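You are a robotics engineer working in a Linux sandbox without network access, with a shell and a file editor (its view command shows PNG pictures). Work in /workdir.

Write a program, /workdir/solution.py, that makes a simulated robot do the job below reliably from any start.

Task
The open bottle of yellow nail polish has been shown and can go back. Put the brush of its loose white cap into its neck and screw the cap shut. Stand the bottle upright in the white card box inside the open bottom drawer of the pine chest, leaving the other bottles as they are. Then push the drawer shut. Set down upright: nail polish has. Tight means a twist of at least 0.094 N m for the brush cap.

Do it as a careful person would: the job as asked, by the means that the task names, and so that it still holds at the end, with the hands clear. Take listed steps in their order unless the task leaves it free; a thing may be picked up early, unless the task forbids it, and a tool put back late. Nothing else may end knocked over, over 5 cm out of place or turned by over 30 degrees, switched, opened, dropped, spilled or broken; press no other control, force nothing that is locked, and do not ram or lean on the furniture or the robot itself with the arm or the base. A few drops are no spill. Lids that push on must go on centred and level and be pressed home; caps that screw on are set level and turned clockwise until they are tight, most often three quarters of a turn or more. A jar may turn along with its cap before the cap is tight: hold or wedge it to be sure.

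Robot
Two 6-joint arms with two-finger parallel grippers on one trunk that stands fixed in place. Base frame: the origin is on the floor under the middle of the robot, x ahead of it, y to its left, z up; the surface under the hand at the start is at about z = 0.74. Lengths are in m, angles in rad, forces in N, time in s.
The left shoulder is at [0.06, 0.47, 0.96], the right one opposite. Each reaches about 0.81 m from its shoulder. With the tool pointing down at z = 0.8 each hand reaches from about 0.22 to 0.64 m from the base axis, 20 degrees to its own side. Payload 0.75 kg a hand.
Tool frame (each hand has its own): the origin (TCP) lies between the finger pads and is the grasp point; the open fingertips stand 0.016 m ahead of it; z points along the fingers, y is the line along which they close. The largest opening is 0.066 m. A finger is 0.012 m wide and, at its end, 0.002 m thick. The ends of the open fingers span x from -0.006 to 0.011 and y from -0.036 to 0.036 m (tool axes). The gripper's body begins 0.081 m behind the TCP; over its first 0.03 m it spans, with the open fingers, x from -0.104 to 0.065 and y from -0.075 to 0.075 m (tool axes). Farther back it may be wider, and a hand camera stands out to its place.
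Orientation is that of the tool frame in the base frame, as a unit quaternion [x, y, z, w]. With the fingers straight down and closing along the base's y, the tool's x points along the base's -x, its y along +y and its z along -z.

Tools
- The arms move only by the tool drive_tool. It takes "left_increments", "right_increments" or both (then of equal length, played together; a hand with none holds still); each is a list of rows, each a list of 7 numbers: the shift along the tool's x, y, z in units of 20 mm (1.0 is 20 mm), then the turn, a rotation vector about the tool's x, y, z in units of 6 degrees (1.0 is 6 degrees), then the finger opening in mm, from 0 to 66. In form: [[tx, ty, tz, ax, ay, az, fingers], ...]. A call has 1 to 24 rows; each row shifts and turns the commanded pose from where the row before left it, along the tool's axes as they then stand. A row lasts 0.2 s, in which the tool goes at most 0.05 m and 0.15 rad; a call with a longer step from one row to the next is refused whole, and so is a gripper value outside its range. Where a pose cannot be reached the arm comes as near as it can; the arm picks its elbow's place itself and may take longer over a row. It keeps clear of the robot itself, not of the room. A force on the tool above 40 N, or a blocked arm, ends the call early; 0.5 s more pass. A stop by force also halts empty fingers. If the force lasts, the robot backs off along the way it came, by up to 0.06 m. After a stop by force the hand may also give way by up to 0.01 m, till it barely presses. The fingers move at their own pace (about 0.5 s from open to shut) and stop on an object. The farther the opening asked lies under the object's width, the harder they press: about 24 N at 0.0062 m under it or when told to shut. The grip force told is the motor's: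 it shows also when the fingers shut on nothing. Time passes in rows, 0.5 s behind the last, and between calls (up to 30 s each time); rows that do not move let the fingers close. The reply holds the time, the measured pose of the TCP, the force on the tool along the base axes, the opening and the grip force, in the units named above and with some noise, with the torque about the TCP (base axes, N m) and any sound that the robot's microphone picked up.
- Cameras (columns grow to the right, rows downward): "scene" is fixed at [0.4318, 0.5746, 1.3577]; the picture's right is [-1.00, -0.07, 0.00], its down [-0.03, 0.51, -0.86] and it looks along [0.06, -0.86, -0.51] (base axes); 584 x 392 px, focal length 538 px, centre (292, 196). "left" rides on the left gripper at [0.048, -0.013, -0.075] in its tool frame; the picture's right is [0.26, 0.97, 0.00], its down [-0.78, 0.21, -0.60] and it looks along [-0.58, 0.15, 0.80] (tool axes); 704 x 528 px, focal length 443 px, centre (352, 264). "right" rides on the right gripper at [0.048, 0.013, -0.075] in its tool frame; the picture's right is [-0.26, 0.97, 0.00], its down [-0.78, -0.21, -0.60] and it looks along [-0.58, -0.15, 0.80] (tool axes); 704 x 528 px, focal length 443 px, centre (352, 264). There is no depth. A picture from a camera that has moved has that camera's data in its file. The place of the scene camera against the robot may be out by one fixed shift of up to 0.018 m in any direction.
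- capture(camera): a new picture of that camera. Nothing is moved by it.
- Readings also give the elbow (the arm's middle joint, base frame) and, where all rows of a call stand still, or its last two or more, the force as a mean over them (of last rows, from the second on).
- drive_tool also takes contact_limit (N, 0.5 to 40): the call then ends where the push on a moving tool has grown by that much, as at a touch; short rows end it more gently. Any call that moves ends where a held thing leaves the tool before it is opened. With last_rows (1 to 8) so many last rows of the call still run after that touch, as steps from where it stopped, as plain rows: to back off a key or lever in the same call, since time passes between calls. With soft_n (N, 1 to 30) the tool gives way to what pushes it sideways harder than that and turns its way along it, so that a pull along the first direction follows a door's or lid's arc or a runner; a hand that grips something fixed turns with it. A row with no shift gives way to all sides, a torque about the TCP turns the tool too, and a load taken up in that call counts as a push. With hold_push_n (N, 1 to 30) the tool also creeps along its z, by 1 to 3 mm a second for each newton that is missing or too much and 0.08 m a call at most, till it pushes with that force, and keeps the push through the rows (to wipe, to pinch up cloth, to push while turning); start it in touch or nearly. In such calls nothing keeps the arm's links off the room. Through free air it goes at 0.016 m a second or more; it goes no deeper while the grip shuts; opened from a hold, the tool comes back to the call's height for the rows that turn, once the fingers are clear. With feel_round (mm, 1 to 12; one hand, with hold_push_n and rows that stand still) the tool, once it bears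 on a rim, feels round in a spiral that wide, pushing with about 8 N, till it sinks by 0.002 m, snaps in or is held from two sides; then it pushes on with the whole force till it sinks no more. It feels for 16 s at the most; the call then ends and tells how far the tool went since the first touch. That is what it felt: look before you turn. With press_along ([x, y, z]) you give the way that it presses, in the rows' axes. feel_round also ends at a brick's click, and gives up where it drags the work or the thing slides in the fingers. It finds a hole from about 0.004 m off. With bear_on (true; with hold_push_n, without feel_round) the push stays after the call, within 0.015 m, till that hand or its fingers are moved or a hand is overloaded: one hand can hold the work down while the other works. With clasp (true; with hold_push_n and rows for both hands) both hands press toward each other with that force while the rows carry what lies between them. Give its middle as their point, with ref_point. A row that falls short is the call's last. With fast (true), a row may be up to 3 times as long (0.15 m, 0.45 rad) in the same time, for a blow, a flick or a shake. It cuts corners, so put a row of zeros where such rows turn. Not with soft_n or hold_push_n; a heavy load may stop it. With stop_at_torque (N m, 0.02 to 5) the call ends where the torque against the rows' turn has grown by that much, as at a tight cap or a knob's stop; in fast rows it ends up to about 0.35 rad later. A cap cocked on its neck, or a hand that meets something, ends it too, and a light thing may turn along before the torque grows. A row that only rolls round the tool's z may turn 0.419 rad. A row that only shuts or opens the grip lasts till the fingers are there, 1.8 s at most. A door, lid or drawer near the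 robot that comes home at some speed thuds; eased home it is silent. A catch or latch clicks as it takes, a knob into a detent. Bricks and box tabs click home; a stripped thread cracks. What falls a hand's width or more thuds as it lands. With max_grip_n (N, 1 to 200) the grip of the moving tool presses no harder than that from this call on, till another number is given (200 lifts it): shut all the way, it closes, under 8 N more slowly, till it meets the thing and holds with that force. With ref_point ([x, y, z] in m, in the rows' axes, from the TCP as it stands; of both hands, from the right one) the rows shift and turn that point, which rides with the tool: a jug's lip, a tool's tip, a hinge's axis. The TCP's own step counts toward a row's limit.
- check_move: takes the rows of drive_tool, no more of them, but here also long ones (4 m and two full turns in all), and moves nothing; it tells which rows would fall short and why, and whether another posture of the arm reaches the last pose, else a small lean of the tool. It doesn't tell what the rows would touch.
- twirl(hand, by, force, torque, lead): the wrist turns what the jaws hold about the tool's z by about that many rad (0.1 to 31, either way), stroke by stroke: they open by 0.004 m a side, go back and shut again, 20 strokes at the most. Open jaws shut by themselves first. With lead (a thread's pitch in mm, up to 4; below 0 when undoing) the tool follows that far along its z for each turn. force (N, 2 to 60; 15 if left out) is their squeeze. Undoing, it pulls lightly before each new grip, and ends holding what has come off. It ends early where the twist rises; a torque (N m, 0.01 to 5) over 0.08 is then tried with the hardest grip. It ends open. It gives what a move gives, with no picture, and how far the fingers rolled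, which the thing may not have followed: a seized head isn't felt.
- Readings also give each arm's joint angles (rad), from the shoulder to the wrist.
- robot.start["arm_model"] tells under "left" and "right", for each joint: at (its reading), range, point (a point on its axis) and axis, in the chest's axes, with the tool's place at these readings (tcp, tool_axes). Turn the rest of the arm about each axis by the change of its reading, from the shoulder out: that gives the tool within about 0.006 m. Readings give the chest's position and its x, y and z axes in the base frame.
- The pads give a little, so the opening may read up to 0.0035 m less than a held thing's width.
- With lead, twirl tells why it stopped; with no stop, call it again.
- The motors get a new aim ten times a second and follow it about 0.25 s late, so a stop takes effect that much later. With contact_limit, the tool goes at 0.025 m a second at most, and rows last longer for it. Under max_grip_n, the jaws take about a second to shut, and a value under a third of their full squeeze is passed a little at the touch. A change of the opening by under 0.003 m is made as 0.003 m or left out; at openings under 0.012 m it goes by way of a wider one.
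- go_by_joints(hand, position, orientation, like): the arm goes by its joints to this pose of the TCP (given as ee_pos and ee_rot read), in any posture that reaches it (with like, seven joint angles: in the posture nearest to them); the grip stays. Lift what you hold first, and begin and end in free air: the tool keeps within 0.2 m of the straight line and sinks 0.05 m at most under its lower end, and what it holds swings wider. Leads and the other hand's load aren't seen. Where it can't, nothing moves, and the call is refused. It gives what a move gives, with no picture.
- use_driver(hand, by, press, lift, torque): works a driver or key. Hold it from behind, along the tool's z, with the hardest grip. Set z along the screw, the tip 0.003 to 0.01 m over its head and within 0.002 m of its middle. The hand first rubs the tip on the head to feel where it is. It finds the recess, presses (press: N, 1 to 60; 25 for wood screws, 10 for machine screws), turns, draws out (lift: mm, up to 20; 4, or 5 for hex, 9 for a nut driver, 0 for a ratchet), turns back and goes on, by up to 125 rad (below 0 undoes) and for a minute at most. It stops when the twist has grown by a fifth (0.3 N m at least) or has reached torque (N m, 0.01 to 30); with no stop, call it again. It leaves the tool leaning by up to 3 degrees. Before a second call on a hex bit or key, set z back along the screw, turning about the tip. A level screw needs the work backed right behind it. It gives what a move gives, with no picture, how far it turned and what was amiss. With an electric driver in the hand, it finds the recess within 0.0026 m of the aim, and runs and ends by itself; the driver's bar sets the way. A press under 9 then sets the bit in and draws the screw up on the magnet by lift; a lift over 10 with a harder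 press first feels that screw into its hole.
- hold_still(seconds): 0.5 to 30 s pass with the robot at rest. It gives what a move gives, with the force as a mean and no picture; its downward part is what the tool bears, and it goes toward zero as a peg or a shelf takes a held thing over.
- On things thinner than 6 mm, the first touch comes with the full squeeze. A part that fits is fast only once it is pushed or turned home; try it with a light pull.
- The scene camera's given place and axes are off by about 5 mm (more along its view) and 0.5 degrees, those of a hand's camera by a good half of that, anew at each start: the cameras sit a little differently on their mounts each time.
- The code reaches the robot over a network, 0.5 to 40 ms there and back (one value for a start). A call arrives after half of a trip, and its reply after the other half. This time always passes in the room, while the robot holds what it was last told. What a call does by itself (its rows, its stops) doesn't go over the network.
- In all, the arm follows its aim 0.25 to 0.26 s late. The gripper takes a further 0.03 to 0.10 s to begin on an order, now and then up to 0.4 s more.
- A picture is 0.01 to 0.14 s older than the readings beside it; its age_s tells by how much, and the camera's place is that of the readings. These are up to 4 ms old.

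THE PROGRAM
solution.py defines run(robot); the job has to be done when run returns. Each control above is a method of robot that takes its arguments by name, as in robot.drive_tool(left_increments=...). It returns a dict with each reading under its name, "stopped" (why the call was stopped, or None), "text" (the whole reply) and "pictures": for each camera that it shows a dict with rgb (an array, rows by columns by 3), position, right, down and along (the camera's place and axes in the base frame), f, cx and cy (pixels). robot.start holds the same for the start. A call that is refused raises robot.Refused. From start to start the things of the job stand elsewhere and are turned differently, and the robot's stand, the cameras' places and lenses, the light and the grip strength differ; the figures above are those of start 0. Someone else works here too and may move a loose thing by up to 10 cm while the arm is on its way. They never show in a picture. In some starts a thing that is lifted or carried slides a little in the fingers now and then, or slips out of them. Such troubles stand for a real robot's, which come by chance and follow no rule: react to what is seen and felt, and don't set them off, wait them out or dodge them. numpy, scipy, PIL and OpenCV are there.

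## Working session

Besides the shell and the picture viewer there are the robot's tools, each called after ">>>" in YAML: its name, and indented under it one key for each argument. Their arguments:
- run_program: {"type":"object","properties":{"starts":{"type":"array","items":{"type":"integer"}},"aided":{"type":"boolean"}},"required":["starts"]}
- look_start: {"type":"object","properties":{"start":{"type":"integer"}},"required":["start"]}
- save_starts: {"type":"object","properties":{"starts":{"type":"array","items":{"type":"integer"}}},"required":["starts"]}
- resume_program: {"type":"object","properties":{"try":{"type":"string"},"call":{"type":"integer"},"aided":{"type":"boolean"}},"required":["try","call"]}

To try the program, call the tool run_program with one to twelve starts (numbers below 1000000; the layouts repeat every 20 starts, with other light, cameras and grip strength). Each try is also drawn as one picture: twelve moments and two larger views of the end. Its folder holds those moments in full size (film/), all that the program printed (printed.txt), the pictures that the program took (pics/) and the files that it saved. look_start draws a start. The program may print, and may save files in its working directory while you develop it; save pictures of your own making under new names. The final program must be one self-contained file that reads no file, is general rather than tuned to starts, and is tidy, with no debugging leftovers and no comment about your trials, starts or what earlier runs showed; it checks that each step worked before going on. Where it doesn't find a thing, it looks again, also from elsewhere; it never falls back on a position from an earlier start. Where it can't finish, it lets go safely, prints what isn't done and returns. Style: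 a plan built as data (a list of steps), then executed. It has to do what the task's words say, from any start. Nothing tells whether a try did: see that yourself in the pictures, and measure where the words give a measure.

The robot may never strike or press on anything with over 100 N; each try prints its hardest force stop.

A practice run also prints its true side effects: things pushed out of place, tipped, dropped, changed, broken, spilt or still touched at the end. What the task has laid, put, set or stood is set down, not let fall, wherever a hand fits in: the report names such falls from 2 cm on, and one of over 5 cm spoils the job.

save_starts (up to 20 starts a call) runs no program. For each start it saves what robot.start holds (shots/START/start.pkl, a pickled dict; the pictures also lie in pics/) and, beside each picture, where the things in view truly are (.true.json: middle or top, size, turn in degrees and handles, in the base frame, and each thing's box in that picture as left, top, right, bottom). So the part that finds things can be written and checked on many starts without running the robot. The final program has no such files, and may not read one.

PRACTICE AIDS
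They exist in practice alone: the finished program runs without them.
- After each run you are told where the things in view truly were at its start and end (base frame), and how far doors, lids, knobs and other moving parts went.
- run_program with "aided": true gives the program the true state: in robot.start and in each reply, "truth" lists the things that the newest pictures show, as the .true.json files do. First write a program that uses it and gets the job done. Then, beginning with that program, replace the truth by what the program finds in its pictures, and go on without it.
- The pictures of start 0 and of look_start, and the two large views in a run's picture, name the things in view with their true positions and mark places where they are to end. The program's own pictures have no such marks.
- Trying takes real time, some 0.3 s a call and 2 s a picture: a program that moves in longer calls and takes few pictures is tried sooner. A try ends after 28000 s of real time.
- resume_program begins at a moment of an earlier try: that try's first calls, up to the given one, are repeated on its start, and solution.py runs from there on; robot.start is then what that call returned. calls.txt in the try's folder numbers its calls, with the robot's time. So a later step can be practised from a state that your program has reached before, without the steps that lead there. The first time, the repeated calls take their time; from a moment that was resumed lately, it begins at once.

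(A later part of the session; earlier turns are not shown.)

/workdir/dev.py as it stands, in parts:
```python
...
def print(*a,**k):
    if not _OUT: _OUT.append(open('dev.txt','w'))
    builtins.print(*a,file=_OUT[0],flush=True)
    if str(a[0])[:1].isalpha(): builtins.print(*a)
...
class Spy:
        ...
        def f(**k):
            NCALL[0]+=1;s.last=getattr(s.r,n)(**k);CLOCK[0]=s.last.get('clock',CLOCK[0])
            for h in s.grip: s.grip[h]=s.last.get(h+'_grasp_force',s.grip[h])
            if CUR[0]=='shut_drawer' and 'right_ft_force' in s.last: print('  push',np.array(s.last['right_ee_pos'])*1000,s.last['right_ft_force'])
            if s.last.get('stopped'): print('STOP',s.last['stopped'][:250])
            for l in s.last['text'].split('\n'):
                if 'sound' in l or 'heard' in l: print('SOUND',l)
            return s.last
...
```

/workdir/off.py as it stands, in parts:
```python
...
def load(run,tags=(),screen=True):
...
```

```bash
cd /workdir && cat p5_steps.py dev.py off.py sh.py lg.sh mk.sh
```

```text
# ---------------------------------------------------------------- the steps

def get_ready(job):
    """Park the hands, and find from their own fingertips where their cameras sit."""
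    for arm in job.arms:
        arm.fingers(WIDE_OPEN)
        for aside in 0, -50, 50:
            arm.glide(Pose(PARK[arm.hand].at + [aside, 0, 0], PARK[arm.hand].axes), pace=40)
            view = arm.look()
            fit = refine(view, fingertips_outline(arm.width), view.tool, [9, 9, 9, 1e-5, 1e-5, 1e-5], (30, 20, 10, 5, 3, 2))
            if fit.score > 0.6:
                break
        arm.lens = Pose(local(sure(fit, "fingertip"), view.camera.at), arm.lens.axes)


def find_drawer(job):
    """Two looks at the drawer's front tell its place, and the skew of the right hand."""
    arm = job.right
    for viewpoint in ((340, -430, 1120), 1.2), ((390, -330, 1100), 1.57, -0.2), ((330, -260, 1100), 0.0, -0.1):
        fit = find_front(look_from(job, arm, *viewpoint))
        if fit.score > 0.88:
            break
    job.front, looks = arm.level(sure(fit, "drawer", 0.8)), []
    for along in -130, 20:
        view = look_from(job, arm, place(job.front, [-70, along, 140]), 1.57)
        job.front = arm.level(sure(spot_front(view, job.front), "drawer", 0.8))
        looks.append((arm.tool.at, job.front.at - arm.tool.at))
    (first, seen_first), (second, seen_second) = looks
    job.front = arm.correct(turn(UP * wrap(heading(second - first) - heading(seen_first - seen_second))), job.front)


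def survey_box(job):
    """Gives the view in which the card box was found."""
    for x, y in (55, -70), (65, -40), (45, -100):
        view = look_from(job, job.right, place(job.front, [x, y, 115]), 1.57, -0.05)
        view.screen(place(job.front, FRONT))
        fit = find_box(view, job.front)
        if fit.score > 0.7:
            break
    job.box = sure(fit, "card box", 0.6)
    return view


def find_berth(job):
    view = survey_box(job)
    job.berth, length = free_place(view, job.box)
    check(length > 45, "there is no free place in the card box")


def find_things(job):
    """Find the bottle on the table, and its cap unless that is in a hand."""
    viewpoints = [(job.right, (300, -170, 1050), 1.57, -0.2), (job.right, (270, -120, 1020), 0.6, -0.1),
                  (job.right, (330, -90, 1000), 2.6, -0.1), (job.right, (300, -330, 1060), 1.57, -0.3),
                  (job.right, (290, -40, 1000), 1.57, -0.1), (job.left, (300, 220, 1030), -1.57, -0.2)]
    withdraw(job)
    cap = bottle = NOTHING
    for arm, *viewpoint in viewpoints:
        view = look_from(job, arm, *viewpoint)
        bottle = best([bottle, find_bottle(view, job.front)])
        cap = Fit(job.cap, 1.0) if job.held else best([cap, find_cap(view, job.front)])
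        if cap.score > 0.8 and bottle.score > 0.65:
            break
    job.cap, job.bottle = sure(cap, "cap", 0.7), sure(bottle, "bottle")
    job.capped = job.capped and np.hypot(*(job.cap.at - job.bottle.at)[:2]) < 30


def fetch_bottle(job):
    """Choose the hand for the cap. If the bottle is too far for it, the other hand brings the bottle nearer."""
    if job.capped:
        return
    if not job.held:
        job.worker = min(job.arms, key=lambda arm: (arm.distance(job.cap.at) > 595, arm.distance(job.bottle.at) > 580, arm is job.left))
    helper = job.left if job.worker is job.right else job.right
    if job.worker.distance(job.bottle.at) > 580:
        move_bottle(job, helper, open_place(job, job.arms, [] if job.held else [job.cap]))
    park(helper)


def pick_up_cap(job):
    arm = job.worker
    if job.capped or job.held:
        return
    yaw = free_yaw(job, arm, job.cap.at - UP * CAP_GRIP, CAP_OPENING, [job.bottle])
    arm.fingers(CAP_OPENING)
    hover(arm, job.cap.at, yaw)
    see_cap(job, arm.look(), 25)
    job.cap = arm.level(job.cap)
    grip_cap(job, arm, yaw, standing=True)
    rise(arm)
    see_held_cap(job, arm.look())


def insert_brush(job):
    """Lower the cap stage by stage, each time lined up afresh with the neck, and let it settle on the thread."""
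    arm = job.worker
    if job.capped:
        return
    hover(arm, job.bottle.at, free_yaw(job, arm, job.bottle.at + UP * (LOOSE_HEIGHT - CAP_GRIP), CAP_OPENING))
    view = arm.look()
    see_held_cap(job, view)
    job.bottle = upright(job.bottle.at, heading(job.bottle.axes[:, 0]))
    see_bottle(job, arm, view, 25, any_turn=True)
    for height, allowed in (126, 3.0), (112, 1.0), (102, 0.8), (88, 1.2), (81, 1.0):
        for _ in range(4):
            depth = job.held.at[2]
            arm.move(carry_cap(job, arm, job.bottle.at + UP * height), pace=4, across=allowed / 2, along=2)
            view = arm.look()
            see_held_cap(job, view)
            see_bottle(job, arm, view, 4)
            check(job.held.at[2] > depth - 2.5, "the brush has caught on the neck")
            neck = local(job.cap, place(job.bottle, [0, 0, NECK_HEIGHT]))
            if np.hypot(*neck[:2]) < allowed:
                break
        check(np.hypot(*neck[:2]) < 2 * allowed, "the brush does not line up with the neck")
    arm.glide(carry_cap(job, arm, job.bottle.at + UP * (LOOSE_HEIGHT + 2)), pace=2)
    release(job, arm, CAP_OPENING)
    job.capped = True
    excess = see_on_table(job, arm, 8) - LOOSE_HEIGHT
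    job.capped = excess < 2
    check(job.capped, f"the cap sits {excess:.1f} mm too high")


def make_room(job):
    """Move the bottle to where the right hand can turn all round it."""
    arm = job.right if job.right.distance(job.bottle.at) < 580 else job.left
    if not is_open(job, job.bottle.at):
        move_bottle(job, arm, open_place(job, {arm, job.right}))
    park(job.left)


def screw_down(job):
    """Turn the cap under a light press, stroke by stroke, until the thread has drawn it well down."""
    arm, press = job.right, -UP * 8
    yaw = arm.bearing(job.cap.at) + 2.8
    if np.hypot(*(arm.tool.at - job.cap.at)[:2]) > 8 or arm.tool.at[2] > HOVER - 10:
        arm.fingers(CAP_OPENING)
        hover(arm, job.cap.at, yaw)
        see_on_table(job, arm, 25)
    for _ in range(4):
        grip_cap(job, arm, yaw)
        arm.send([arm.pushing(arm.q, press * part) for part in (0.5, 1, 1)])
        arm.roll(arm.q, 5.6, press)
        arm.send([arm.pushing(arm.q, press * part) for part in (0.5, 0, 0)])
        view = arm.look()
        see_held_cap(job, view)
        if see_capped_bottle(job, arm, view) < LOOSE_HEIGHT - 1.2:
            return
        release(job, arm, CAP_OPENING)
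    raise Trouble("the cap does not screw down")


def hold_out(job):
    """Lift the bottle by its cap and offer it, upright and square, to the left hand."""
    arm = job.right
    if job.left.opening == 0:
        job.left.fingers(WIDE_OPEN)
    park(job.left)
    if not job.aloft:
        arm.glide(raised(arm.tool, 15), pace=4)
        view = arm.look()
        see_held_cap(job, view)
        job.capped = False
        check(see_capped_bottle(job, arm, view) < LOOSE_HEIGHT, "the bottle has not come up with the cap")
        job.capped = job.aloft = True
        rise(arm)
    for _ in range(3):
        spin = wrap(2.4 - arm.yaw)
        spin -= wrap(heading(job.bottle.axes[:, 0]) + spin, np.pi / 2)
        arm.move(carry_cap(job, arm, np.array([300.0, 0, 960]), spin), pace=25, across=3, along=4, degrees=1)
        view = arm.look()
        see_held_cap(job, view)
        see_capped_bottle(job, arm, view)
        if lean(job.cap) < 2.5 and abs(wrap(heading(job.bottle.axes[:, 0]), np.pi / 2)) < 0.1:
            return


def hold_body(job):
    """The left hand takes the bottle's body from the side."""
    def beside(distance, above=0):
        return Pose(job.bottle.at + [0, 6 + distance, 17 + above], down(np.pi / 2, -np.pi / 2))

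    arm = job.left
    arm.fingers(WIDE_OPEN)
    arm.skew = np.eye(3)
    arm.swing(arm.solve(beside(140, 60), like=(0.8, 0.5, 2.1, -0.8, -1.2, -2.8)))
    for slack, distance, above in (25, 90, 25), (8, 40, 5):
        arm.move(beside(distance, above), across=3, along=3, degrees=1.5)
        see_bottle(job, arm, arm.look(), slack, tilt=0.05)
        job.bottle = arm.level(job.bottle)
    arm.move(beside(0), across=0.8, degrees=1)
    arm.fingers(0)
    if not 23 < arm.width < 27:
        arm.fingers(WIDE_OPEN)
        raise Trouble("the left fingers have not closed on the bottle's sides")


def tighten(job):
    """Turn on until the twist stays well above the wrist's own friction: then the cap is tight, and the fingers slip on it."""
    arm, stride = job.right, 0.12
    for _ in range(3):
        if job.tight:
            return
        release(job, arm, CAP_OPENING)
        q, idle, twists = arm.roll(arm.q, -2.9 - arm.q[5]), [], []
        for _ in range(5):
            q = arm.roll(q, stride)
            idle.append(arm.twist)
        see_cap(job, arm.look(), 8)
        grip_cap(job, arm, arm.yaw)
        q = arm.q
        while q[5] < 2.9 and not job.tight:
            q = arm.roll(q, stride)
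            twists.append(arm.twist - np.mean(idle))
            job.tight = len(twists) >= 7 and np.median(twists[-7:]) > 0.085
    check(job.tight, "the cap does not get tight")


def take_back(job):
    """Grip the cap afresh, turned as the box needs it, and let the left hand go."""
    arm = job.right
    release(job, arm, CAP_OPENING)
    see_cap(job, arm.look(), 8)
    grip_cap(job, arm, np.pi)
    job.left.fingers(WIDE_OPEN)


def stand_in_box(job):
    def over(height):
        return carry_cap(job, arm, place(job.box, job.berth) + UP * (SHUT_HEIGHT + height), wrap(np.pi - arm.yaw))

    arm = job.right
    park(job.left)
    view = arm.look()
    see_held_cap(job, view)
    check(see_capped_bottle(job, arm, view) < SHUT_HEIGHT + 1.5, "the cap is not shut")
    rise(arm, over(160).at[2])
    for height in 160, 90, 45, 10:
        arm.move(over(height), pace=20 if height > 100 else 6, across=2, along=2.5, degrees=1.2)
        view = arm.beyond_fingers(arm.look())
        see_held_cap(job, view)
        view.screen(place(job.cap, GLASS - UP * SHUT_HEIGHT))
        fit = spot_box(view, job.box) if height > 20 else NOTHING
        if fit.score > 0.55:
            job.box = fit.pose
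        elif height > 100:
            survey_box(job)
            arm.glide(over(height), pace=20)
    arm.glide(over(-2), pace=2)
    release(job, arm, 30)
    job.aloft = False


def check_berth(job):
    arm, foot = job.right, place(job.box, job.berth)
    for height in 50, 90:
        job.cap = upright(foot + UP * SHUT_HEIGHT)
        arm.glide(Pose(job.cap.at + UP * height, arm.tool.axes), pace=5)
        fit = spot(arm.look(), cap_outline, [job.cap], 10, 0.08, 1e-4)
        if fit.score > 0.55 and lean(fit.pose) < 6 and all(abs(local(job.box, fit.pose.at - foot + job.box.at) - UP * SHUT_HEIGHT) < [15, 20, 8]):
            return rise(arm, FRONT_TOP + 70)
    raise Trouble("the bottle does not stand in the box")


def shut_drawer(job):
    """Push on the front beside the knob, a little at a time, until the force has risen well over that of the sliding."""
    arm, way = job.right, job.front.axes[:, 0]
    axes, start = down(heading(way), 1.4), place(job.front, [-45, -65, -45])
    if arm.tool.axes[2, 2] < -0.5:
        arm.glide(Pose(place(job.front, [-110, -60, 90]), down(0)), pace=40)
        arm.fingers(0)
        arm.swing(arm.solve(Pose(start - way * 30 + UP * 120, axes), like=(0.6, 0.6, 2.5, 0.8, -1.4, 0)))
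        arm.move(Pose(start, axes), across=3, along=3, degrees=2)
    q, pushed, forces, rise_in_force = arm.q, (arm.tool.at - start) @ way, [], 0
    try:
        while rise_in_force < 6:
            places = pushed + np.arange(1, 5) * (1 if rise_in_force < 2.5 else 0.4)
            path = [q := arm.chain.inverse(Pose(start + way * along, arm.skew.T @ axes), q)[0] for along in places]
            arm.send([step + arm.lead_for(np.sign(path[-1] - path[0])) for step in path])
            pushed = places[-1]
            forces.append(-arm.force @ way)
            rise_in_force = forces[-1] - np.median(forces[-12:]) if len(forces) > 25 else 0
            check(pushed < 400, "the drawer is not felt")
    except Stopped:
        check(pushed > 100, "the drawer sticks")


def clear_hands(job):
    for arm in job.arms:
        park(arm)
        arm.fingers(WIDE_OPEN)


# ---------------------------------------------------------------- the plan

def always(job):
    return True


def never(job):
    return False


def right_has_bottle(job):
    return job.aloft and job.right.grips


def left_has_bottle(job):
    return job.aloft and job.left.grips


# After a setback the work is taken up again at the last step, up to the failed one, that can start from how things are.
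Step = namedtuple("Step", "name act can_restart")
PLAN = [
    Step("get the hands ready", get_ready, always),
    Step("find the drawer", find_drawer, always),
    Step("find a place in the card box", find_berth, always),
    Step("find the bottle and its cap", find_things, always),
    Step("bring the bottle within reach", fetch_bottle, never),
    Step("pick up the cap", pick_up_cap, never),
    Step("put the brush into the neck", insert_brush, never),
    Step("make room around the bottle", make_room, never),
    Step("screw the cap down", screw_down, never),
    Step("lift the bottle", hold_out, right_has_bottle),
    Step("hold the bottle with the left hand", hold_body, never),
    Step("tighten the cap", tighten, left_has_bottle),
    Step("take the bottle back", take_back, left_has_bottle),
    Step("stand the bottle in the card box", stand_in_box, right_has_bottle),
    Step("see that the bottle stands in the box", check_berth, always),
    Step("push the drawer shut", shut_drawer, always),
    Step("take the hands away", clear_hands, always),
]
SETBACKS_A_STEP = 3


def take_stock(job):
    reply = job.left.robot.hold_still(seconds=0.5)
    for arm in job.arms:
        arm.read(reply)
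        arm.aim = None
    if not job.worker.grips:
        job.held = None


def give_up(job, steps):
    print("Not done: " + "; ".join(step.name for step in steps))


def execute(job, index=0):
    setbacks = Counter()
    while index < len(PLAN):
        step = PLAN[index]
        try:
            step.act(job)
            index += 1
        except Trouble as trouble:
            print(f"Could not {step.name}: {trouble}")
            take_stock(job)
            setbacks[step.name] += 1
            if setbacks[step.name] > SETBACKS_A_STEP:
                return give_up(job, PLAN[index:])
            while not PLAN[index].can_restart(job):
                index -= 1
    print("The bottle is shut tight and stands in the card box, and the drawer is shut.")


def run(robot):
    execute(Job(robot))


# ======== dev harness
import pickle,sys,io,traceback
np.set_printoptions(precision=1,suppress=True,linewidth=220)
LOG=[];NCALL=[0];SPY=[None];CUR=[''];CLOCK=[0]
import builtins
_OUT=[]
def print(*a,**k):
    if not _OUT: _OUT.append(open('dev.txt','w'))
    builtins.print(*a,file=_OUT[0],flush=True)
    if str(a[0])[:1].isalpha(): builtins.print(*a)
def truth(T,name):
    o=[o for o in T or [] if o['name']==name and 'centre' in o and o['size'][2]<0.06 and (o['centre'][0]<460e-3 and abs(o['centre'][1])<0.3 and o['centre'][2]<.8 or o['centre'][2]>.86 or o['centre'][0]<.42 and abs(o['centre'][1])<0.3)]
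    return o[0] if o else None
def tr(T): return ' '.join('%s%s y%s t%s'%(n,(np.array(o['centre'])*1000).astype(int),o['yaw'],o['tilt']) for n,o in(('B',truth(T,'nail polish bottle')),('C',truth(T,'brush cap'))) if o)
_look=Arm.look
def look(s):
    v=_look(s);r=s.robot.last;v.truth=r.get('truth');pic=dict(r['pictures'][s.hand]);pic['rgb']=cv2.imencode('.png',pic['rgb'])[1].tobytes();v.fits=[]
    LOG.append(dict(tag=f'{CUR[0]}.{len(LOG)}',hand=s.hand,pic=pic,pos=v.camera.at,axes=v.camera.axes,tool=v.tool.axes,tcp=v.tool.at,E=s.skew,truth=v.truth,width=s.width,q=s.q,cam=s.lens.at,fits=v.fits))
    print(f' look {len(LOG)-1} call {NCALL[0]} {s.hand[0]}',s.tool.at,'yaw %.0f w %.1f skew'%(np.degrees(s.yaw),s.width),np.degrees(rotvec(s.skew)),'F',s.force,'Tz %.2f G %.0f'%(s.twist,s.robot.grip[s.hand]),'|',tr(v.truth))
    return v
Arm.look=look
_refine=refine
def refine(view,outline,guess,*a,**k):
    f=_refine(view,outline,guess,*a,**k)
    if hasattr(view,'fits'):
        n=outline.__name__.split('_')[0];view.fits.append((n,tuple(f.pose),f.score,view.pixels(outline(view,f.pose)[0]),tuple(guess)))
        if f.score>(.55 if n in('box','front') else .3 if 'find' in CUR[0] else 0): print(f'   {n} {f.score:.2f}',f.pose.at,'rel',local(view.tool,f.pose.at),'lean %.1f yaw %.0f'%(lean(f.pose),np.degrees(heading(f.pose.axes[:,0]))))
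    return f
_settle=Arm.settle
def settle(s,goal,*a,**k):
    n=NCALL[0];e=goal.at-s.tool.at;_settle(s,goal,*a,**k);print('  settle',NCALL[0]-n,e,'->',goal.at-s.tool.at,(s.lead.ravel()*1000).round().astype(int))
Arm.settle=settle
_roll=Arm.roll
def roll(s,*a,**k):
    q=_roll(s,*a,**k);print('  roll lag %.0f Tz %.2f w %.1f'%(1000*(q[5]-s.q[5]),s.twist,s.width),s.force,tr(s.robot.last.get('truth')));return q
Arm.roll=roll
class Spy:
    def __init__(s,r): s.r=r;s.start=r.start;s.Refused=r.Refused;s.last=r.start;s.grip={'left':0,'right':0}
    def __getattr__(s,n):
        def f(**k):
            NCALL[0]+=1;s.last=getattr(s.r,n)(**k);CLOCK[0]=s.last.get('clock',CLOCK[0])
            for h in s.grip: s.grip[h]=s.last.get(h+'_grasp_force',s.grip[h])
            if CUR[0]=='shut_drawer' and 'right_ft_force' in s.last: print('  push',np.array(s.last['right_ee_pos'])*1000,s.last['right_ft_force'])
            if s.last.get('stopped'): print('STOP',s.last['stopped'][:250])
            for l in s.last['text'].split('\n'):
                if 'sound' in l or 'heard' in l: print('SOUND',l)
            return s.last
        return f
class Pk(pickle.Pickler):
    def persistent_id(s,o):
        if isinstance(o,Spy): return 'robot'
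        if isinstance(o,type) and o in(Job,Arm,Chain,Pose,Fit): return o.__name__
class Un(pickle.Unpickler):
    def persistent_load(s,n): return SPY[0] if n=='robot' else globals()[n]
def wrapped(i,step):
    def act(job):
        CUR[0]=step.act.__name__;print(f'== {i} {step.name}: call {NCALL[0]} t {CLOCK[0]}')
        with open(f'job{NCALL[0]}.pkl','wb') as f: Pk(f).dump((i,job))
        return step.act(job)
    return step._replace(act=act)
PLAN=[wrapped(i,s) for i,s in enumerate(PLAN)]
_run=run
def run(robot):
    SPY[0]=Spy(robot)
    try:
        if RESUME:
            NCALL[0]=int(RESUME[1]);i,job=Un(open(f'/workdir/runs/{RESUME[0]}/job{RESUME[1]}.pkl','rb')).load()
            for a in job.arms: a.aim=None
            execute(job,i)
        else: _run(SPY[0])
    except Exception: print('CRASH in',CUR[0],''.join(traceback.format_exc().splitlines(True)[-7:]))
    finally: pickle.dump(LOG,open('log.pkl','wb'));print('END call',NCALL[0],'t',CLOCK[0])
# offline helpers
import pickle,json,sys
for f in('p0_head.py','p1_vision.py','p2_things.py'): exec(open('/workdir/'+f).read())
np.set_printoptions(precision=2,suppress=True,linewidth=200)
def load(run,tags=(),screen=True):
    out=[]
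    for e in pickle.load(open(f'/workdir/runs/{run}/log.pkl','rb')):
        if not tags or any(e['tag'].startswith(t) for t in tags):
            if isinstance(e['pic']['rgb'],bytes): e['pic']['rgb']=cv2.imdecode(np.frombuffer(e['pic']['rgb'],np.uint8),1)
            v=View(e['pic']);v.camera=Pose(e['pos'],e['axes']);v.tag=e['tag'];v.truth=e['truth'];v.tool=Pose(e['tcp'],e['tool']);v.width=e['width'];v.e=e;v.raw=e['pic']['rgb'];v.run=run
            if screen:
                for c in finger_clouds(v.width): v.screen(place(v.tool,c))
            out.append(v)
    return out
def truth(T,name):
    o=[o for o in T or [] if o['name']==name and 'centre' in o and o['centre'][0]<450e-3 and abs(o['centre'][1])<0.3]
    return o[0] if o else None
def draw(view,ptsets,box=None,zoom=4,text=''):
    if box is None: allp=np.vstack(ptsets);box=np.r_[allp.min(0)-12,allp.max(0)+12].astype(int)
    x0,y0,x1,y1=box; x0=int(np.clip(x0,0,690));y0=int(np.clip(y0,0,510));x1=max(x1,x0+10);y1=max(y1,y0+10)
    im=cv2.resize(view.raw[y0:y1,x0:x1],None,fx=zoom,fy=zoom,interpolation=cv2.INTER_CUBIC if zoom>=1 else cv2.INTER_AREA).copy()
    for P,col in zip(ptsets,[(255,0,0),(0,255,0),(0,80,255),(255,0,255)]*9):
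        for p in np.clip(P,-3000,3000): cv2.circle(im,(int(((p[0]-x0+.5)*zoom-.5)*8),int(((p[1]-y0+.5)*zoom-.5)*8)),6,col,-1,cv2.LINE_AA,3)
    cv2.putText(im,text,(2,12),0,0.45,(0,0,0),3);cv2.putText(im,text,(2,12),0,0.45,(255,255,0),1)
    return im
def sheet(ims,fn='/workdir/v/a.png',W=1600):
    rows=[];cur=[];w=0
    for im in ims:
        if w+im.shape[1]>W and cur: rows.append(cur);cur=[];w=0
        cur.append(im);w+=im.shape[1]
    rows.append(cur)
    out=np.zeros((sum(max(i.shape[0] for i in r) for r in rows),max(W,max(i.shape[1] for i in ims)),3),np.uint8);y=0
    for r in rows:
        x=0
        for i in r: out[y:y+i.shape[0],x:x+i.shape[1]]=i;x+=i.shape[1]
        y+=max(i.shape[0] for i in r)
    cv2.imwrite(fn,out[...,::-1])
# sh.py run zoom box|all tag...
from off import *
run,zoom,box,*tags=sys.argv[1:];ims=[]
for r in run.split(','):
  for v in load(r):
    if tags and not any(v.tag.startswith(t) or v.tag.split('.')[1]==t for t in tags): continue
    F=v.e['fits'];keep={}
    for f in F:
        if f[0] not in keep or f[2]>keep[f[0]][2]: keep[f[0]]=f
    F=list(keep.values());P=[f[3] for f in F]
    b=(0,0,704,528) if box=='all' else (None if box=='fit' and P else eval(box) if box!='fit' else (0,0,704,528))
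    ims.append(draw(v,P,b,float(zoom),v.tag[-12:]+' '+' '.join('%s %.2f'%(f[0][:3],f[2]) for f in F)))
sheet(ims)
#!/bin/bash
# lg.sh RUN from to : compact log
sed -n "/== $2 /,/== $3 /p" runs/$1/dev.txt | sed 's/skew.*F \[/F[/; s/  */ /g; s/\[ /[/g' | awk '/^== 3 /{skip=1} /^== [5-9] |^== 1[0-9]/{skip=0} !skip' | cut -c1-170
#!/bin/bash
# mk.sh [final | RUN CALL]
cd /workdir; cat p0_head.py p1_vision.py p2_things.py p3_arm.py p4_skills.py p5_steps.py > solution.py
if [ "$1" != final ]; then cat dev.py >> solution.py; if [ -n "$2" ]; then echo "RESUME=('$1',$2)" >> solution.py; else echo "RESUME=None" >> solution.py; fi; fi
python -c "import ast;ast.parse(open('solution.py').read())"
```

```bash
cd /workdir; ls runs; nproc; free -g | head -2
```

```text
002_start1
003_start0
004_start0
005_start8
006_start8
007_start8
008_start3
009_start3
010_start8
011_start7
012_start7
013_start7
014_start2
014_start7
015_start7
016_start7
017_start7
018_start0
018_start10
018_start2
018_start4
019_start0
019_start11
019_start2
019_start7
020_start2
020_start7
021_start100
021_start101
021_start102
021_start103
021_start104
021_start105
021_start106
021_start107
022_start103
022_start105
022_start111
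022_start115
022_start116
022_start2
2
               total        used        free      shared  buff/cache   available
Mem:               3           0           3           0           0           3
```

```bash
cd /workdir && ./lg.sh 022_start111 5 13 | head -230
```

```text
== 5 pick up the cap: call 25 t 31.6
 look 7 call 29 r [334.1 18.3 861.3] yaw 61 w 44.1 F[-4.8 -8.8 -1. ] Tz 0.01 G 0 | B[393 -141 765] y98.0 t0 C[330 0 769] y-90.0 t0
 cap 0.98 [326.7 11. 803.2] rel [9.7 2.8 58.1] lean 2.5 yaw -1
 settle 2 [2. 2.2 11.9] -> [-1.5 -1.3 -0.7] [0 4 -45 0 -20 4 -5 2 -3 8 -4 5]
 look 8 call 34 r [327.6 9.8 834.2] yaw 61 w 44.1 F[3.5 7.2 1.9] Tz -0.02 G 0 | B[393 -141 765] y98.0 t0 C[330 0 769] y-90.0 t0
 cap 0.99 [325.7 8.9 802.5] rel [1.6 1.3 31.7] lean 0.2 yaw -0
 settle 2 [0.6 1.8 3.9] -> [0.1 0.3 -1. ] [0 4 -45 -3 -18 6 -5 5 -3 8 -4 5]
 look 9 call 39 r [325.7 8.7 793.8] yaw 61 w 44.1 F[-6.7 -12.5 -0.3] Tz -0.02 G 0 | B[393 -141 765] y98.0 t0 C[330 0 769] y-90.0 t0
 cap 0.96 [325.7 9.4 801.4] rel [-0.5 0.3 -7.6] lean 0.2 yaw -0
 settle 2 [-0. 0.7 -2.4] -> [-0.2 -0.3 -0.1] [-1 4 -45 -3 -18 6 -5 5 -3 8 -4 5]
 look 10 call 43 r [325.8 9.7 791.5] yaw 61 w 44.1 F[0.1 -0.3 -0.1] Tz -0.01 G 0 | B[393 -141 765] y98.0 t0 C[330 0 769] y-90.0 t0
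 cap 0.95 [325.3 9.3 801.3] rel [0.5 0.2 -9.8] lean 0.1 yaw -0
 look 11 call 47 r [325.8 9.9 863.6] yaw 61 w 16.8 F[-5.1 -7.3 -2.3] Tz -0.02 G 20 | B[393 -141 765] y98.0 t0 C[329 1 841] y-89.0 t0
 cap 0.85 [325.3 9.5 873.5] rel [0.7 0.3 -9.9] lean 0.3 yaw -0
== 6 put the brush into the neck: call 47 t 58.6
 look 12 call 50 r [395.5 -123.5 865.4] yaw 142 w 16.8 F[-6.4 -5.8 -3.4] Tz -0.04 G 20 | B[393 -141 765] y98.0 t0 C[396 -130 843] y-9.0 t1
 cap 0.90 [395.5 -123.7 874.7] rel [0.1 0.2 -9.3] lean 0.1 yaw 81
 bottle 0.47 [383.4 -127.7 710.8] rel [-6.1 10.6 154.6] lean 0.0 yaw 98
Could not put the brush into the neck: the bottle is not seen where it should be
== 5 pick up the cap: call 55 t 69.8
== 6 put the brush into the neck: call 55 t 69.8
 look 14 call 58 r [392.1 -136.6 866.5] yaw 141 w 16.8 F[3.3 2.6 -1.1] Tz -0.04 G 20 | B[393 -141 765] y98.0 t0 C[392 -143 845] y-10.0 t2
 cap 0.90 [392. -136.9 875.8] rel [0.1 0.2 -9.3] lean 0.5 yaw 80
 bottle 0.80 [391.3 -136. 741.4] rel [-0.5 0.7 125.1] lean 0.1 yaw 10
 settle 1 [3. 1.9 3.4] -> [0.2 -1. 0.5] [-3 3 -40 -2 -13 7 -5 4 -5 8 -4 4]
 look 15 call 62 r [391. -134.8 857.5] yaw 141 w 16.8 F[4.5 5.6 -0.4] Tz 0.01 G 21 | B[393 -141 765] y98.0 t0 C[391 -142 836] y-10.0 t2
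 cap 0.89 [391. -135.1 866.8] rel [0.1 0.2 -9.3] lean 0.3 yaw 80
 bottle 0.84 [391.5 -135.5 742.1] rel [2.1 0.1 115.4] lean 0.2 yaw 10
 settle 2 [1. 2.2 2.4] -> [0.3 0. 1.1] [-3 2 -40 -4 -13 5 -5 4 -5 8 -4 4]
 look 16 call 67 r [391.1 -135.5 843.6] yaw 141 w 16.8 F[7.5 8.7 -0.1] Tz -0.03 G 21 | B[393 -141 765] y98.0 t0 C[392 -143 822] y-10.0 t1
 cap 0.85 [391.1 -135.7 852.9] rel [0.1 0.2 -9.3] lean 0.3 yaw 80
 bottle 0.87 [391.4 -135.3 742.6] rel [0.4 -0.7 101. ] lean 0.3 yaw 11
 settle 1 [-0. 0.3 -5.1] -> [-0.2 0.2 2. ] [-3 2 -40 0 -13 3 -5 4 -5 8 -3 4]
 look 17 call 71 r [391.6 -135.4 833.3] yaw 141 w 16.8 F[-0.5 -0.1 -1.8] Tz -0.05 G 20 | B[393 -141 765] y98.0 t1 C[392 -143 812] y-10.0 t1
 cap 0.89 [391.9 -135.3 842.8] rel [0.1 -0.3 -9.5] lean 1.3 yaw 80
 bottle 0.84 [391.2 -134.9 743.3] rel [0.2 -0.1 90. ] lean 0.2 yaw 10
 settle 5 [-0.5 0.5 2.5] -> [-0.1 0. 0.8] [-3 3 -41 0 -14 2 -5 3 -4 6 -3 4]
 look 18 call 78 r [391.2 -134.9 835.1] yaw 141 w 16.8 F[-0.9 -1.6 -2. ] Tz -0.02 G 20 | B[393 -141 765] y98.0 t0 C[392 -142 813] y-10.0 t1
 cap 0.89 [391.3 -135. 844.6] rel [0.1 -0.2 -9.5] lean 0.1 yaw 80
 bottle 0.86 [391.1 -134.6 742.7] rel [0.1 2.1 92.4] lean 0.3 yaw 11
 settle 3 [1.1 1.7 3. ] -> [0.4 -0.1 1.2] [-4 2 -41 -2 -14 1 -5 3 -4 8 -3 4]
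 look 19 call 84 r [390.6 -134.3 820.2] yaw 141 w 16.8 F[-7.2 -7.4 -1.1] Tz -0.01 G 20 | B[393 -141 765] y101.0 t0 C[391 -142 799] y-10.0 t1
 cap 0.85 [390.8 -134.4 829.8] rel [0.2 -0.2 -9.6] lean 0.3 yaw 80
 bottle 0.79 [391.2 -134.2 742.5] rel [1. 0.9 77.7] lean 0.4 yaw 13
 settle 1 [-1. 0.7 1.7] -> [-0.3 -0.3 0.5] [-4 3 -41 -4 -14 2 -5 5 -4 9 -3 4]
 look 20 call 88 r [391.3 -133.7 813.5] yaw 142 w 16.8 F[1.8 1.4 -1.7] Tz -0.05 G 20 | B[393 -141 765] y101.0 t0 C[392 -141 792] y-10.0 t1
 cap 0.88 [391.5 -133.9 823.1] rel [0.2 -0.2 -9.6] lean 0.1 yaw 80
 bottle 0.84 [391. -134. 742.4] rel [0.7 1.7 71. ] lean 0.5 yaw 12
 look 21 call 92 r [390.9 -135.6 804. ] yaw 142 w 43.7 F[-1.9 -2.8 -2.6] Tz -0.06 G 0 | B[393 -143 765] y100.0 t0 C[393 -143 781] y-10.0 t0
 cap 0.85 [391.6 -134.5 812.1] rel [-0.2 -1.4 -8.1] lean 1.3 yaw -0
 bottle 0.83 [390.3 -135.3 742.2] rel [-0.2 1.1 61.8] lean 1.1 yaw 12
== 7 make room around the bottle: call 92 t 112.3
 look 22 call 97 r [390.9 -135.6 865.3] yaw -168 w 51.8 F[-4. -3.7 -1.4] Tz 0.00 G 0 | B[393 -143 765] y100.0 t0 C[393 -143 781] y-10.0 t0
 cap 0.95 [392.6 -136.3 814. ] rel [1.7 1.1 51.3] lean 1.7 yaw 0
 bottle 0.91 [391.3 -137.6 743.6] rel [0.3 2.2 121.7] lean 0.5 yaw 11
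 settle 1 [0.7 1. 1. ] -> [-1. -0.3 -0.5] [-4 3 -41 -5 -12 1 -4 5 -4 7 -2 4]
 look 23 call 101 r [392.2 -137.5 829. ] yaw -169 w 51.8 F[8. 7.3 -0.9] Tz -0.02 G 0 | B[393 -143 765] y100.0 t0 C[393 -143 781] y-10.0 t0
 cap 0.79 [392.5 -134.7 812.8] rel [0.8 -2.7 16.2] lean 1.9 yaw -0
 bottle 0.90 [391. -136.1 742.5] rel [-1. -1.5 86.5] lean 1.1 yaw 11
 settle 1 [1. 2.3 -0. ] -> [-0.3 0.4 -0.2] [-4 4 -41 -3 -12 1 -4 5 -6 7 -2 4]
 settle 0 [-0.2 -0.5 2.2] -> [-0.2 -0.5 2.2] [-4 4 -44 -3 -12 1 -4 5 -6 6 -2 4]
 settle 1 [-0.8 1.2 1.6] -> [-0.9 0.4 0.2] [-4 4 -44 -5 -12 2 -2 5 -5 6 -3 1]
 look 24 call 113 r [312.8 -119.9 827.5] yaw -169 w 52.2 F[4.1 7.2 0.5] Tz 0.04 G 0 | B[315 -131 765] y100.0 t0 C[315 -131 781] y-10.0 t0
 cap 0.81 [314.3 -121.1 813.5] rel [1.2 1.6 14. ] lean 0.7 yaw -0
 bottle 0.91 [312.6 -121.7 743.3] rel [-0.7 2.5 84.2] lean 0.9 yaw 11
== 8 screw the cap down: call 113 t 144.9
 settle 3 [-0.5 0.7 0.9] -> [0.4 0.2 0.3] [-3 4 -43 -5 -12 2 -2 5 -5 5 0 1]
 look 25 call 119 r [314.1 -121.2 803.4] yaw -146 w 52.2 F[-2.5 -4.4 -2.7] Tz 0.04 G 0 | B[315 -131 765] y100.0 t0 C[315 -131 781] y-10.0 t0
 cap 0.94 [314.1 -120.6 812.6] rel [0.2 -0.6 -9.2] lean 0.7 yaw -0
 roll lag 3 Tz 0.03 w 16.8 [0.4 1.6 8.2] B[313 -135 765] y80.0 t0 C[313 -135 779] y29.0 t0
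 look 26 call 126 r [311.9 -124.1 801.3] yaw -107 w 16.8 F[0.2 0.2 -0.3] Tz 0.05 G 19 | B[313 -135 765] y79.0 t1 C[314 -135 779] y29.0 t1
 cap 0.84 [312.2 -124.1 810.5] rel [-0. 0.2 -9.2] lean 1.2 yaw 39
 bottle 0.86 [310.2 -125.7 742.4] rel [-1.3 -0.2 59. ] lean 2.0 yaw 81
== 9 lift the bottle: call 126 t 166.2
 look 27 call 129 r [312.3 -124. 816.8] yaw -107 w 16.8 F[1.3 0.2 -1.9] Tz -0.01 G 20 | B[314 -135 781] y80.0 t0 C[314 -135 795] y29.0 t0
 cap 0.86 [312.6 -124.1 825.9] rel [-0.1 0.2 -9.1] lean 1.0 yaw 39
 bottle 0.84 [310.7 -125.5 757.9] rel [-1.3 -0.3 58.9] lean 1.7 yaw 80
 settle 0 [0.5 -0.1 2.1] -> [0.5 -0.1 2.1] [-3 3 -39 -6 -18 2 -2 5 -5 7 -2 1]
 look 28 call 134 r [299.7 0.3 948.8] yaw 172 w 16.8 F[0.4 2.6 0. ] Tz 0.01 G 20 | B[301 -8 912] y1.0 t0 C[301 -9 926] y-50.0 t0
 cap 0.86 [299.8 0.1 958.3] rel [0.1 0.2 -9.5] lean 0.2 yaw -42
 bottle 0.72 [298.2 0.7 889.8] rel [-1.3 -0.3 59. ] lean 1.0 yaw -0
== 10 hold the bottle with the left hand: call 134 t 182.2
 settle 1 [-0.1 -0.6 4.4] -> [-0.4 0.6 0.1] [-2 4 -28 2 -7 7 -6 8 -5 2 -5 5]
 look 29 call 140 l [298.6 96.2 931.7] yaw 89 w 66.1 F[-2.3 1. 2.5] Tz 0.02 G 0 | B[301 -8 912] y0.0 t1 C[301 -9 926] y-50.0 t1
 bottle 0.81 [298.3 -7.7 902.3] rel [-30. -0.5 103.7] lean 2.0 yaw 4
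 settle 1 [0.3 -0.6 4.1] -> [1.2 0.5 0.4] [-2 5 -28 -2 -9 7 -6 10 -3 2 -5 5]
 look 30 call 144 l [296.1 37.4 925.4] yaw 89 w 66.1 F[-2. 3.1 0.5] Tz 0.02 G 0 | B[301 -8 912] y0.0 t1 C[301 -9 926] y-50.0 t1
 bottle 0.83 [296.3 -6.2 902.3] rel [-23.4 -0.6 43.4] lean 4.5 yaw 2
 settle 3 [0.1 0.1 2.8] -> [0.5 -0.3 0.6] [-2 5 -28 -5 -8 7 -6 8 -3 2 -4 5]
== 11 tighten the cap: call 149 t 204.6
 roll lag -6 Tz -0.05 w 43.7 [3.3 6.4 2.7] B[301 -8 911] y0.0 t1 C[301 -8 925] y-50.0 t1
 roll lag 2 Tz 0.05 w 43.7 [2.4 7.4 1.7] B[301 -8 911] y0.0 t1 C[301 -8 925] y-50.0 t1
 roll lag 4 Tz 0.04 w 43.7 [3.5 6.1 3.3] B[301 -8 911] y0.0 t1 C[301 -8 925] y-50.0 t1
 roll lag 5 Tz 0.02 w 43.7 [1.3 1.2 -0.5] B[301 -8 911] y0.0 t1 C[301 -8 925] y-50.0 t1
 roll lag 1 Tz 0.03 w 43.7 [1.3 0.8 -0.8] B[301 -8 911] y0.0 t1 C[301 -8 925] y-50.0 t1
 roll lag 3 Tz 0.06 w 43.7 [-1.5 -3. -1.5] B[301 -8 911] y0.0 t1 C[301 -8 925] y-50.0 t1
 look 31 call 158 r [299.9 0.3 948.3] yaw -167 w 43.7 F[-0.9 -3.1 -2.5] Tz 0.02 G 0 | B[300 -8 911] y0.0 t1 C[301 -8 925] y-50.0 t1
 cap 0.84 [300. 0.5 957.7] rel [0.1 -0.2 -9.4] lean 0.7 yaw -42
 settle 0 [0.1 0.2 -0.6] -> [0.1 0.2 -0.6] [-3 3 -39 -6 -18 2 -2 5 -5 7 -2 1]
 look 32 call 160 r [299.8 0.3 948.4] yaw -167 w 43.7 F[-0.5 -3.4 -2.7] Tz 0.01 G 0 | B[300 -8 911] y0.0 t1 C[301 -8 925] y-50.0 t1
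 cap 0.82 [299.9 0.5 957.7] rel [0.2 -0.2 -9.3] lean 0.8 yaw -42
 roll lag 3 Tz 0.06 w 16.8 [-4.5 -10.9 0.4] B[300 -8 911] y0.0 t2 C[301 -8 925] y-57.0 t2
 roll lag 8 Tz 0.10 w 16.8 [2.1 4.1 1.3] B[301 -8 911] y0.0 t2 C[301 -8 925] y-63.0 t2
 roll lag 5 Tz 0.06 w 16.8 [1.8 2.9 0.6] B[301 -8 911] y0.0 t2 C[301 -8 925] y-71.0 t2
 roll lag 4 Tz 0.04 w 16.8 [-6.9 -15.6 0.7] B[301 -8 911] y0.0 t2 C[301 -8 925] y-78.0 t2
 roll lag 7 Tz 0.08 w 16.8 [-2.3 -5.2 0. ] B[301 -8 911] y0.0 t2 C[301 -8 925] y-84.0 t2
 roll lag 4 Tz 0.04 w 16.8 [-1.7 -4.2 0.5] B[301 -8 911] y0.0 t2 C[301 -8 925] y-91.0 t2
 roll lag 7 Tz 0.02 w 16.8 [-5.8 -11.6 0.4] B[301 -8 911] y0.0 t2 C[301 -8 925] y-98.0 t2
 roll lag 5 Tz 0.07 w 16.8 [-4.7 -12. -0.3] B[301 -8 911] y0.0 t2 C[301 -8 925] y-105.0 t2
 roll lag 3 Tz 0.07 w 16.8 [7.2 12.9 6.5] B[302 -7 911] y0.0 t2 C[302 -8 925] y-112.0 t2
 roll lag 3 Tz 0.05 w 16.8 [-1.1 -3.7 -0.7] B[302 -7 911] y0.0 t2 C[302 -8 925] y-119.0 t2
 roll lag 7 Tz 0.08 w 16.8 [4.5 7.9 3.7] B[302 -7 911] y0.0 t2 C[302 -8 925] y-126.0 t2
 roll lag -1 Tz 0.05 w 16.8 [8.2 14.7 6.2] B[302 -7 911] y0.0 t2 C[302 -8 924] y-133.0 t2
 roll lag 1 Tz 0.03 w 16.8 [1.6 3. 1. ] B[302 -7 911] y0.0 t2 C[302 -8 924] y-140.0 t2
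 roll lag 4 Tz 0.04 w 16.8 [-5.1 -9.2 -0.5] B[301 -7 911] y0.0 t2 C[301 -8 924] y-146.0 t2
 roll lag 2 Tz 0.04 w 16.8 [-4.8 -10.1 0. ] B[301 -7 911] y0.0 t2 C[301 -8 924] y-153.0 t2
 roll lag 2 Tz 0.07 w 16.8 [8.3 13.6 7.5] B[302 -7 911] y0.0 t2 C[302 -7 924] y-160.0 t2
 roll lag 7 Tz 0.05 w 16.8 [-8.3 -17.4 -2. ] B[301 -7 911] y0.0 t2 C[301 -8 924] y-167.0 t1
 roll lag 5 Tz 0.07 w 16.8 [2.4 2.9 2.3] B[301 -7 911] y0.0 t2 C[301 -8 924] y-174.0 t1
 roll lag 5 Tz 0.10 w 16.8 [7.2 13.4 6.8] B[302 -7 911] y0.0 t1 C[302 -7 924] y180.0 t1
 roll lag 13 Tz 0.13 w 16.8 [-5.3 -11. -0.5] B[301 -7 911] y0.0 t1 C[301 -8 924] y173.0 t1
 roll lag 8 Tz 0.21 w 16.8 [0.2 0. 0.6] B[301 -7 911] y0.0 t1 C[301 -8 924] y166.0 t1
 roll lag 12 Tz 0.23 w 16.8 [7. 14.8 7.1] B[302 -7 911] y0.0 t1 C[302 -7 924] y160.0 t1
 roll lag 16 Tz 0.23 w 16.8 [-2.2 -6.4 -0.8] B[301 -8 911] y0.0 t1 C[301 -8 924] y159.0 t1
== 12 take the bottle back: call 184 t 242.5
 look 33 call 187 r [298.2 0.6 947.2] yaw 35 w 43.7 F[-0.5 0. -0.5] Tz 0.03 G 0 | B[300 -8 911] y0.0 t1 C[301 -8 924] y160.0 t1
 cap 0.89 [296.8 0.2 956.5] rel [1.4 0.4 -9.3] lean 1.1 yaw -42
 settle 3 [1.8 0.6 5.2] -> [0.4 -0.2 0.1] [-3 1 -39 -6 -22 2 -2 5 -5 7 -5 1]
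 look 34 call 193 r [296.4 0.4 946.3] yaw 180 w 43.7 F[1.5 2.1 0.3] Tz 0.00 G 0 | B[300 -8 911] y0.0 t1 C[300 -8 924] y160.0 t1
 cap 0.85 [299.2 0.2 956.3] rel [2.8 0.1 -10. ] lean 0.7 yaw -42
 settle 2 [2.8 -0.2 0. ] -> [0.2 0.2 -0.2] [-2 1 -39 -6 -22 2 -2 5 -4 10 -6 1]
 look 35 call 197 r [299. 0.1 946.6] yaw 180 w 43.7 F[-3.7 -6.7 -2.7] Tz 0.02 G 0 | B[300 -8 911] y0.0 t1 C[300 -8 924] y160.0 t1
 cap 0.84 [299.3 0.4 956.5] rel [0.3 -0.3 -9.9] lean 0.7 yaw -42
== 13 stand the bottle in the card box: call 199 t 261.5
```

```bash
cd /workdir && cat > c5.py <<'EOF'
# scale of the cap model from looks at the standing cap from different heights
from off import *
import glob,os
runs=[os.path.basename(p) for p in sorted(glob.glob('runs/02[02]_*')) if os.path.exists(p+'/log.pkl')]
for r in runs:
    L=pickle.load(open(f'runs/{r}/log.pkl','rb'));rows=[]
    for e in L:
        if e['tag'].startswith('pick_up_cap') and e['width']>30:
            F=[f for f in e['fits'] if f[0]=='cap' and f[2]>.85]
            if F:
                at,ax=F[-1][1];up=ax[:,2];rows.append(((e['pos']-at)@up,e['pos'][2]))
    rows=np.array(rows)
    if len(rows)>2:
        k,b=np.polyfit(rows[:,0],rows[:,1],1);print(r,len(rows),'scale %.4f top %.1f'%(k,b),rows[:,1]-k*rows[:,0]-b)
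for r in runs:
    L=pickle.load(open(f'runs/{r}/log.pkl','rb'));rows=[]
    for e in L:
        if e['tag'].startswith('insert'):
            F=[f for f in e['fits'] if f[0]=='bottle' and f[2]>.75]
            if F:
                at,ax=F[-1][1];rows.append((e['pos'][2]-at[2],e['pos'][2]))
    rows=np.array(rows)
    if len(rows)>2:
        k,b=np.polyfit(rows[:,0],rows[:,1],1);print(r,len(rows),'bottle scale %.4f foot %.1f'%(k,b),rows[:,1]-k*rows[:,0]-b)
EOF
python c5.py; python - <<'EOF'
import json
for o in json.load(open('/workdir/shots/0/pics/000_right.true.json')) if __import__('os').path.exists('/workdir/shots/0/pics/000_right.true.json') else []: print(o)
EOF
ls shots/0 shots/0/pics
```

```text
020_start2 3 scale 1.0281 top 797.1 [-0.1   0.18 -0.08]
020_start7 4 scale 1.0377 top 798.2 [ 0.12 -0.22  0.28 -0.18]
022_start103 8 scale 1.0164 top 811.6 [ -8.68 -10.   -10.64 -10.71  13.56   9.21   8.45   8.81]
022_start111 4 scale 1.0101 top 800.7 [-0.32  0.54 -0.03 -0.19]
022_start115 3 scale 1.0396 top 799.8 [ 0.13 -0.22  0.09]
022_start116 5 scale 1.1238 top 797.5 [-6.88 -5.6  -1.57  5.74  8.31]
022_start2 3 scale 1.0213 top 797.6 [-0.18  0.32 -0.14]
020_start7 7 bottle scale 0.9795 foot 745.1 [ 0.14 -0.06 -0.21  0.08  0.12 -0.12  0.05]
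022_start103 7 bottle scale 0.9530 foot 749.7 [ 1.24  1.13  0.6   0.21  0.06 -1.05 -2.19]
022_start105 9 bottle scale 1.0069 foot 741.3 [ 0.26 -0.02 -0.13  0.19  0.03 -0.64  0.14 -0.3   0.46]
022_start111 8 bottle scale 0.9893 foot 744.2 [-0.65 -0.05  0.31  0.86  0.32 -0.06 -0.19 -0.55]
022_start115 11 bottle scale 0.9985 foot 742.9 [-0.    0.16  0.15  0.07 -0.21 -0.06 -0.18 -0.17  0.03 -0.07  0.29]
022_start116 7 bottle scale 0.9968 foot 745.6 [-0.14  0.19  0.07 -0.04 -0.27 -0.06  0.25]
time_s
things
shots/0:
pics
start.pkl

shots/0/pics:
000_left.json
000_left.png
000_left.true.json
000_right.json
000_right.png
000_right.true.json
000_scene.json
000_scene.png
000_scene.true.json
```

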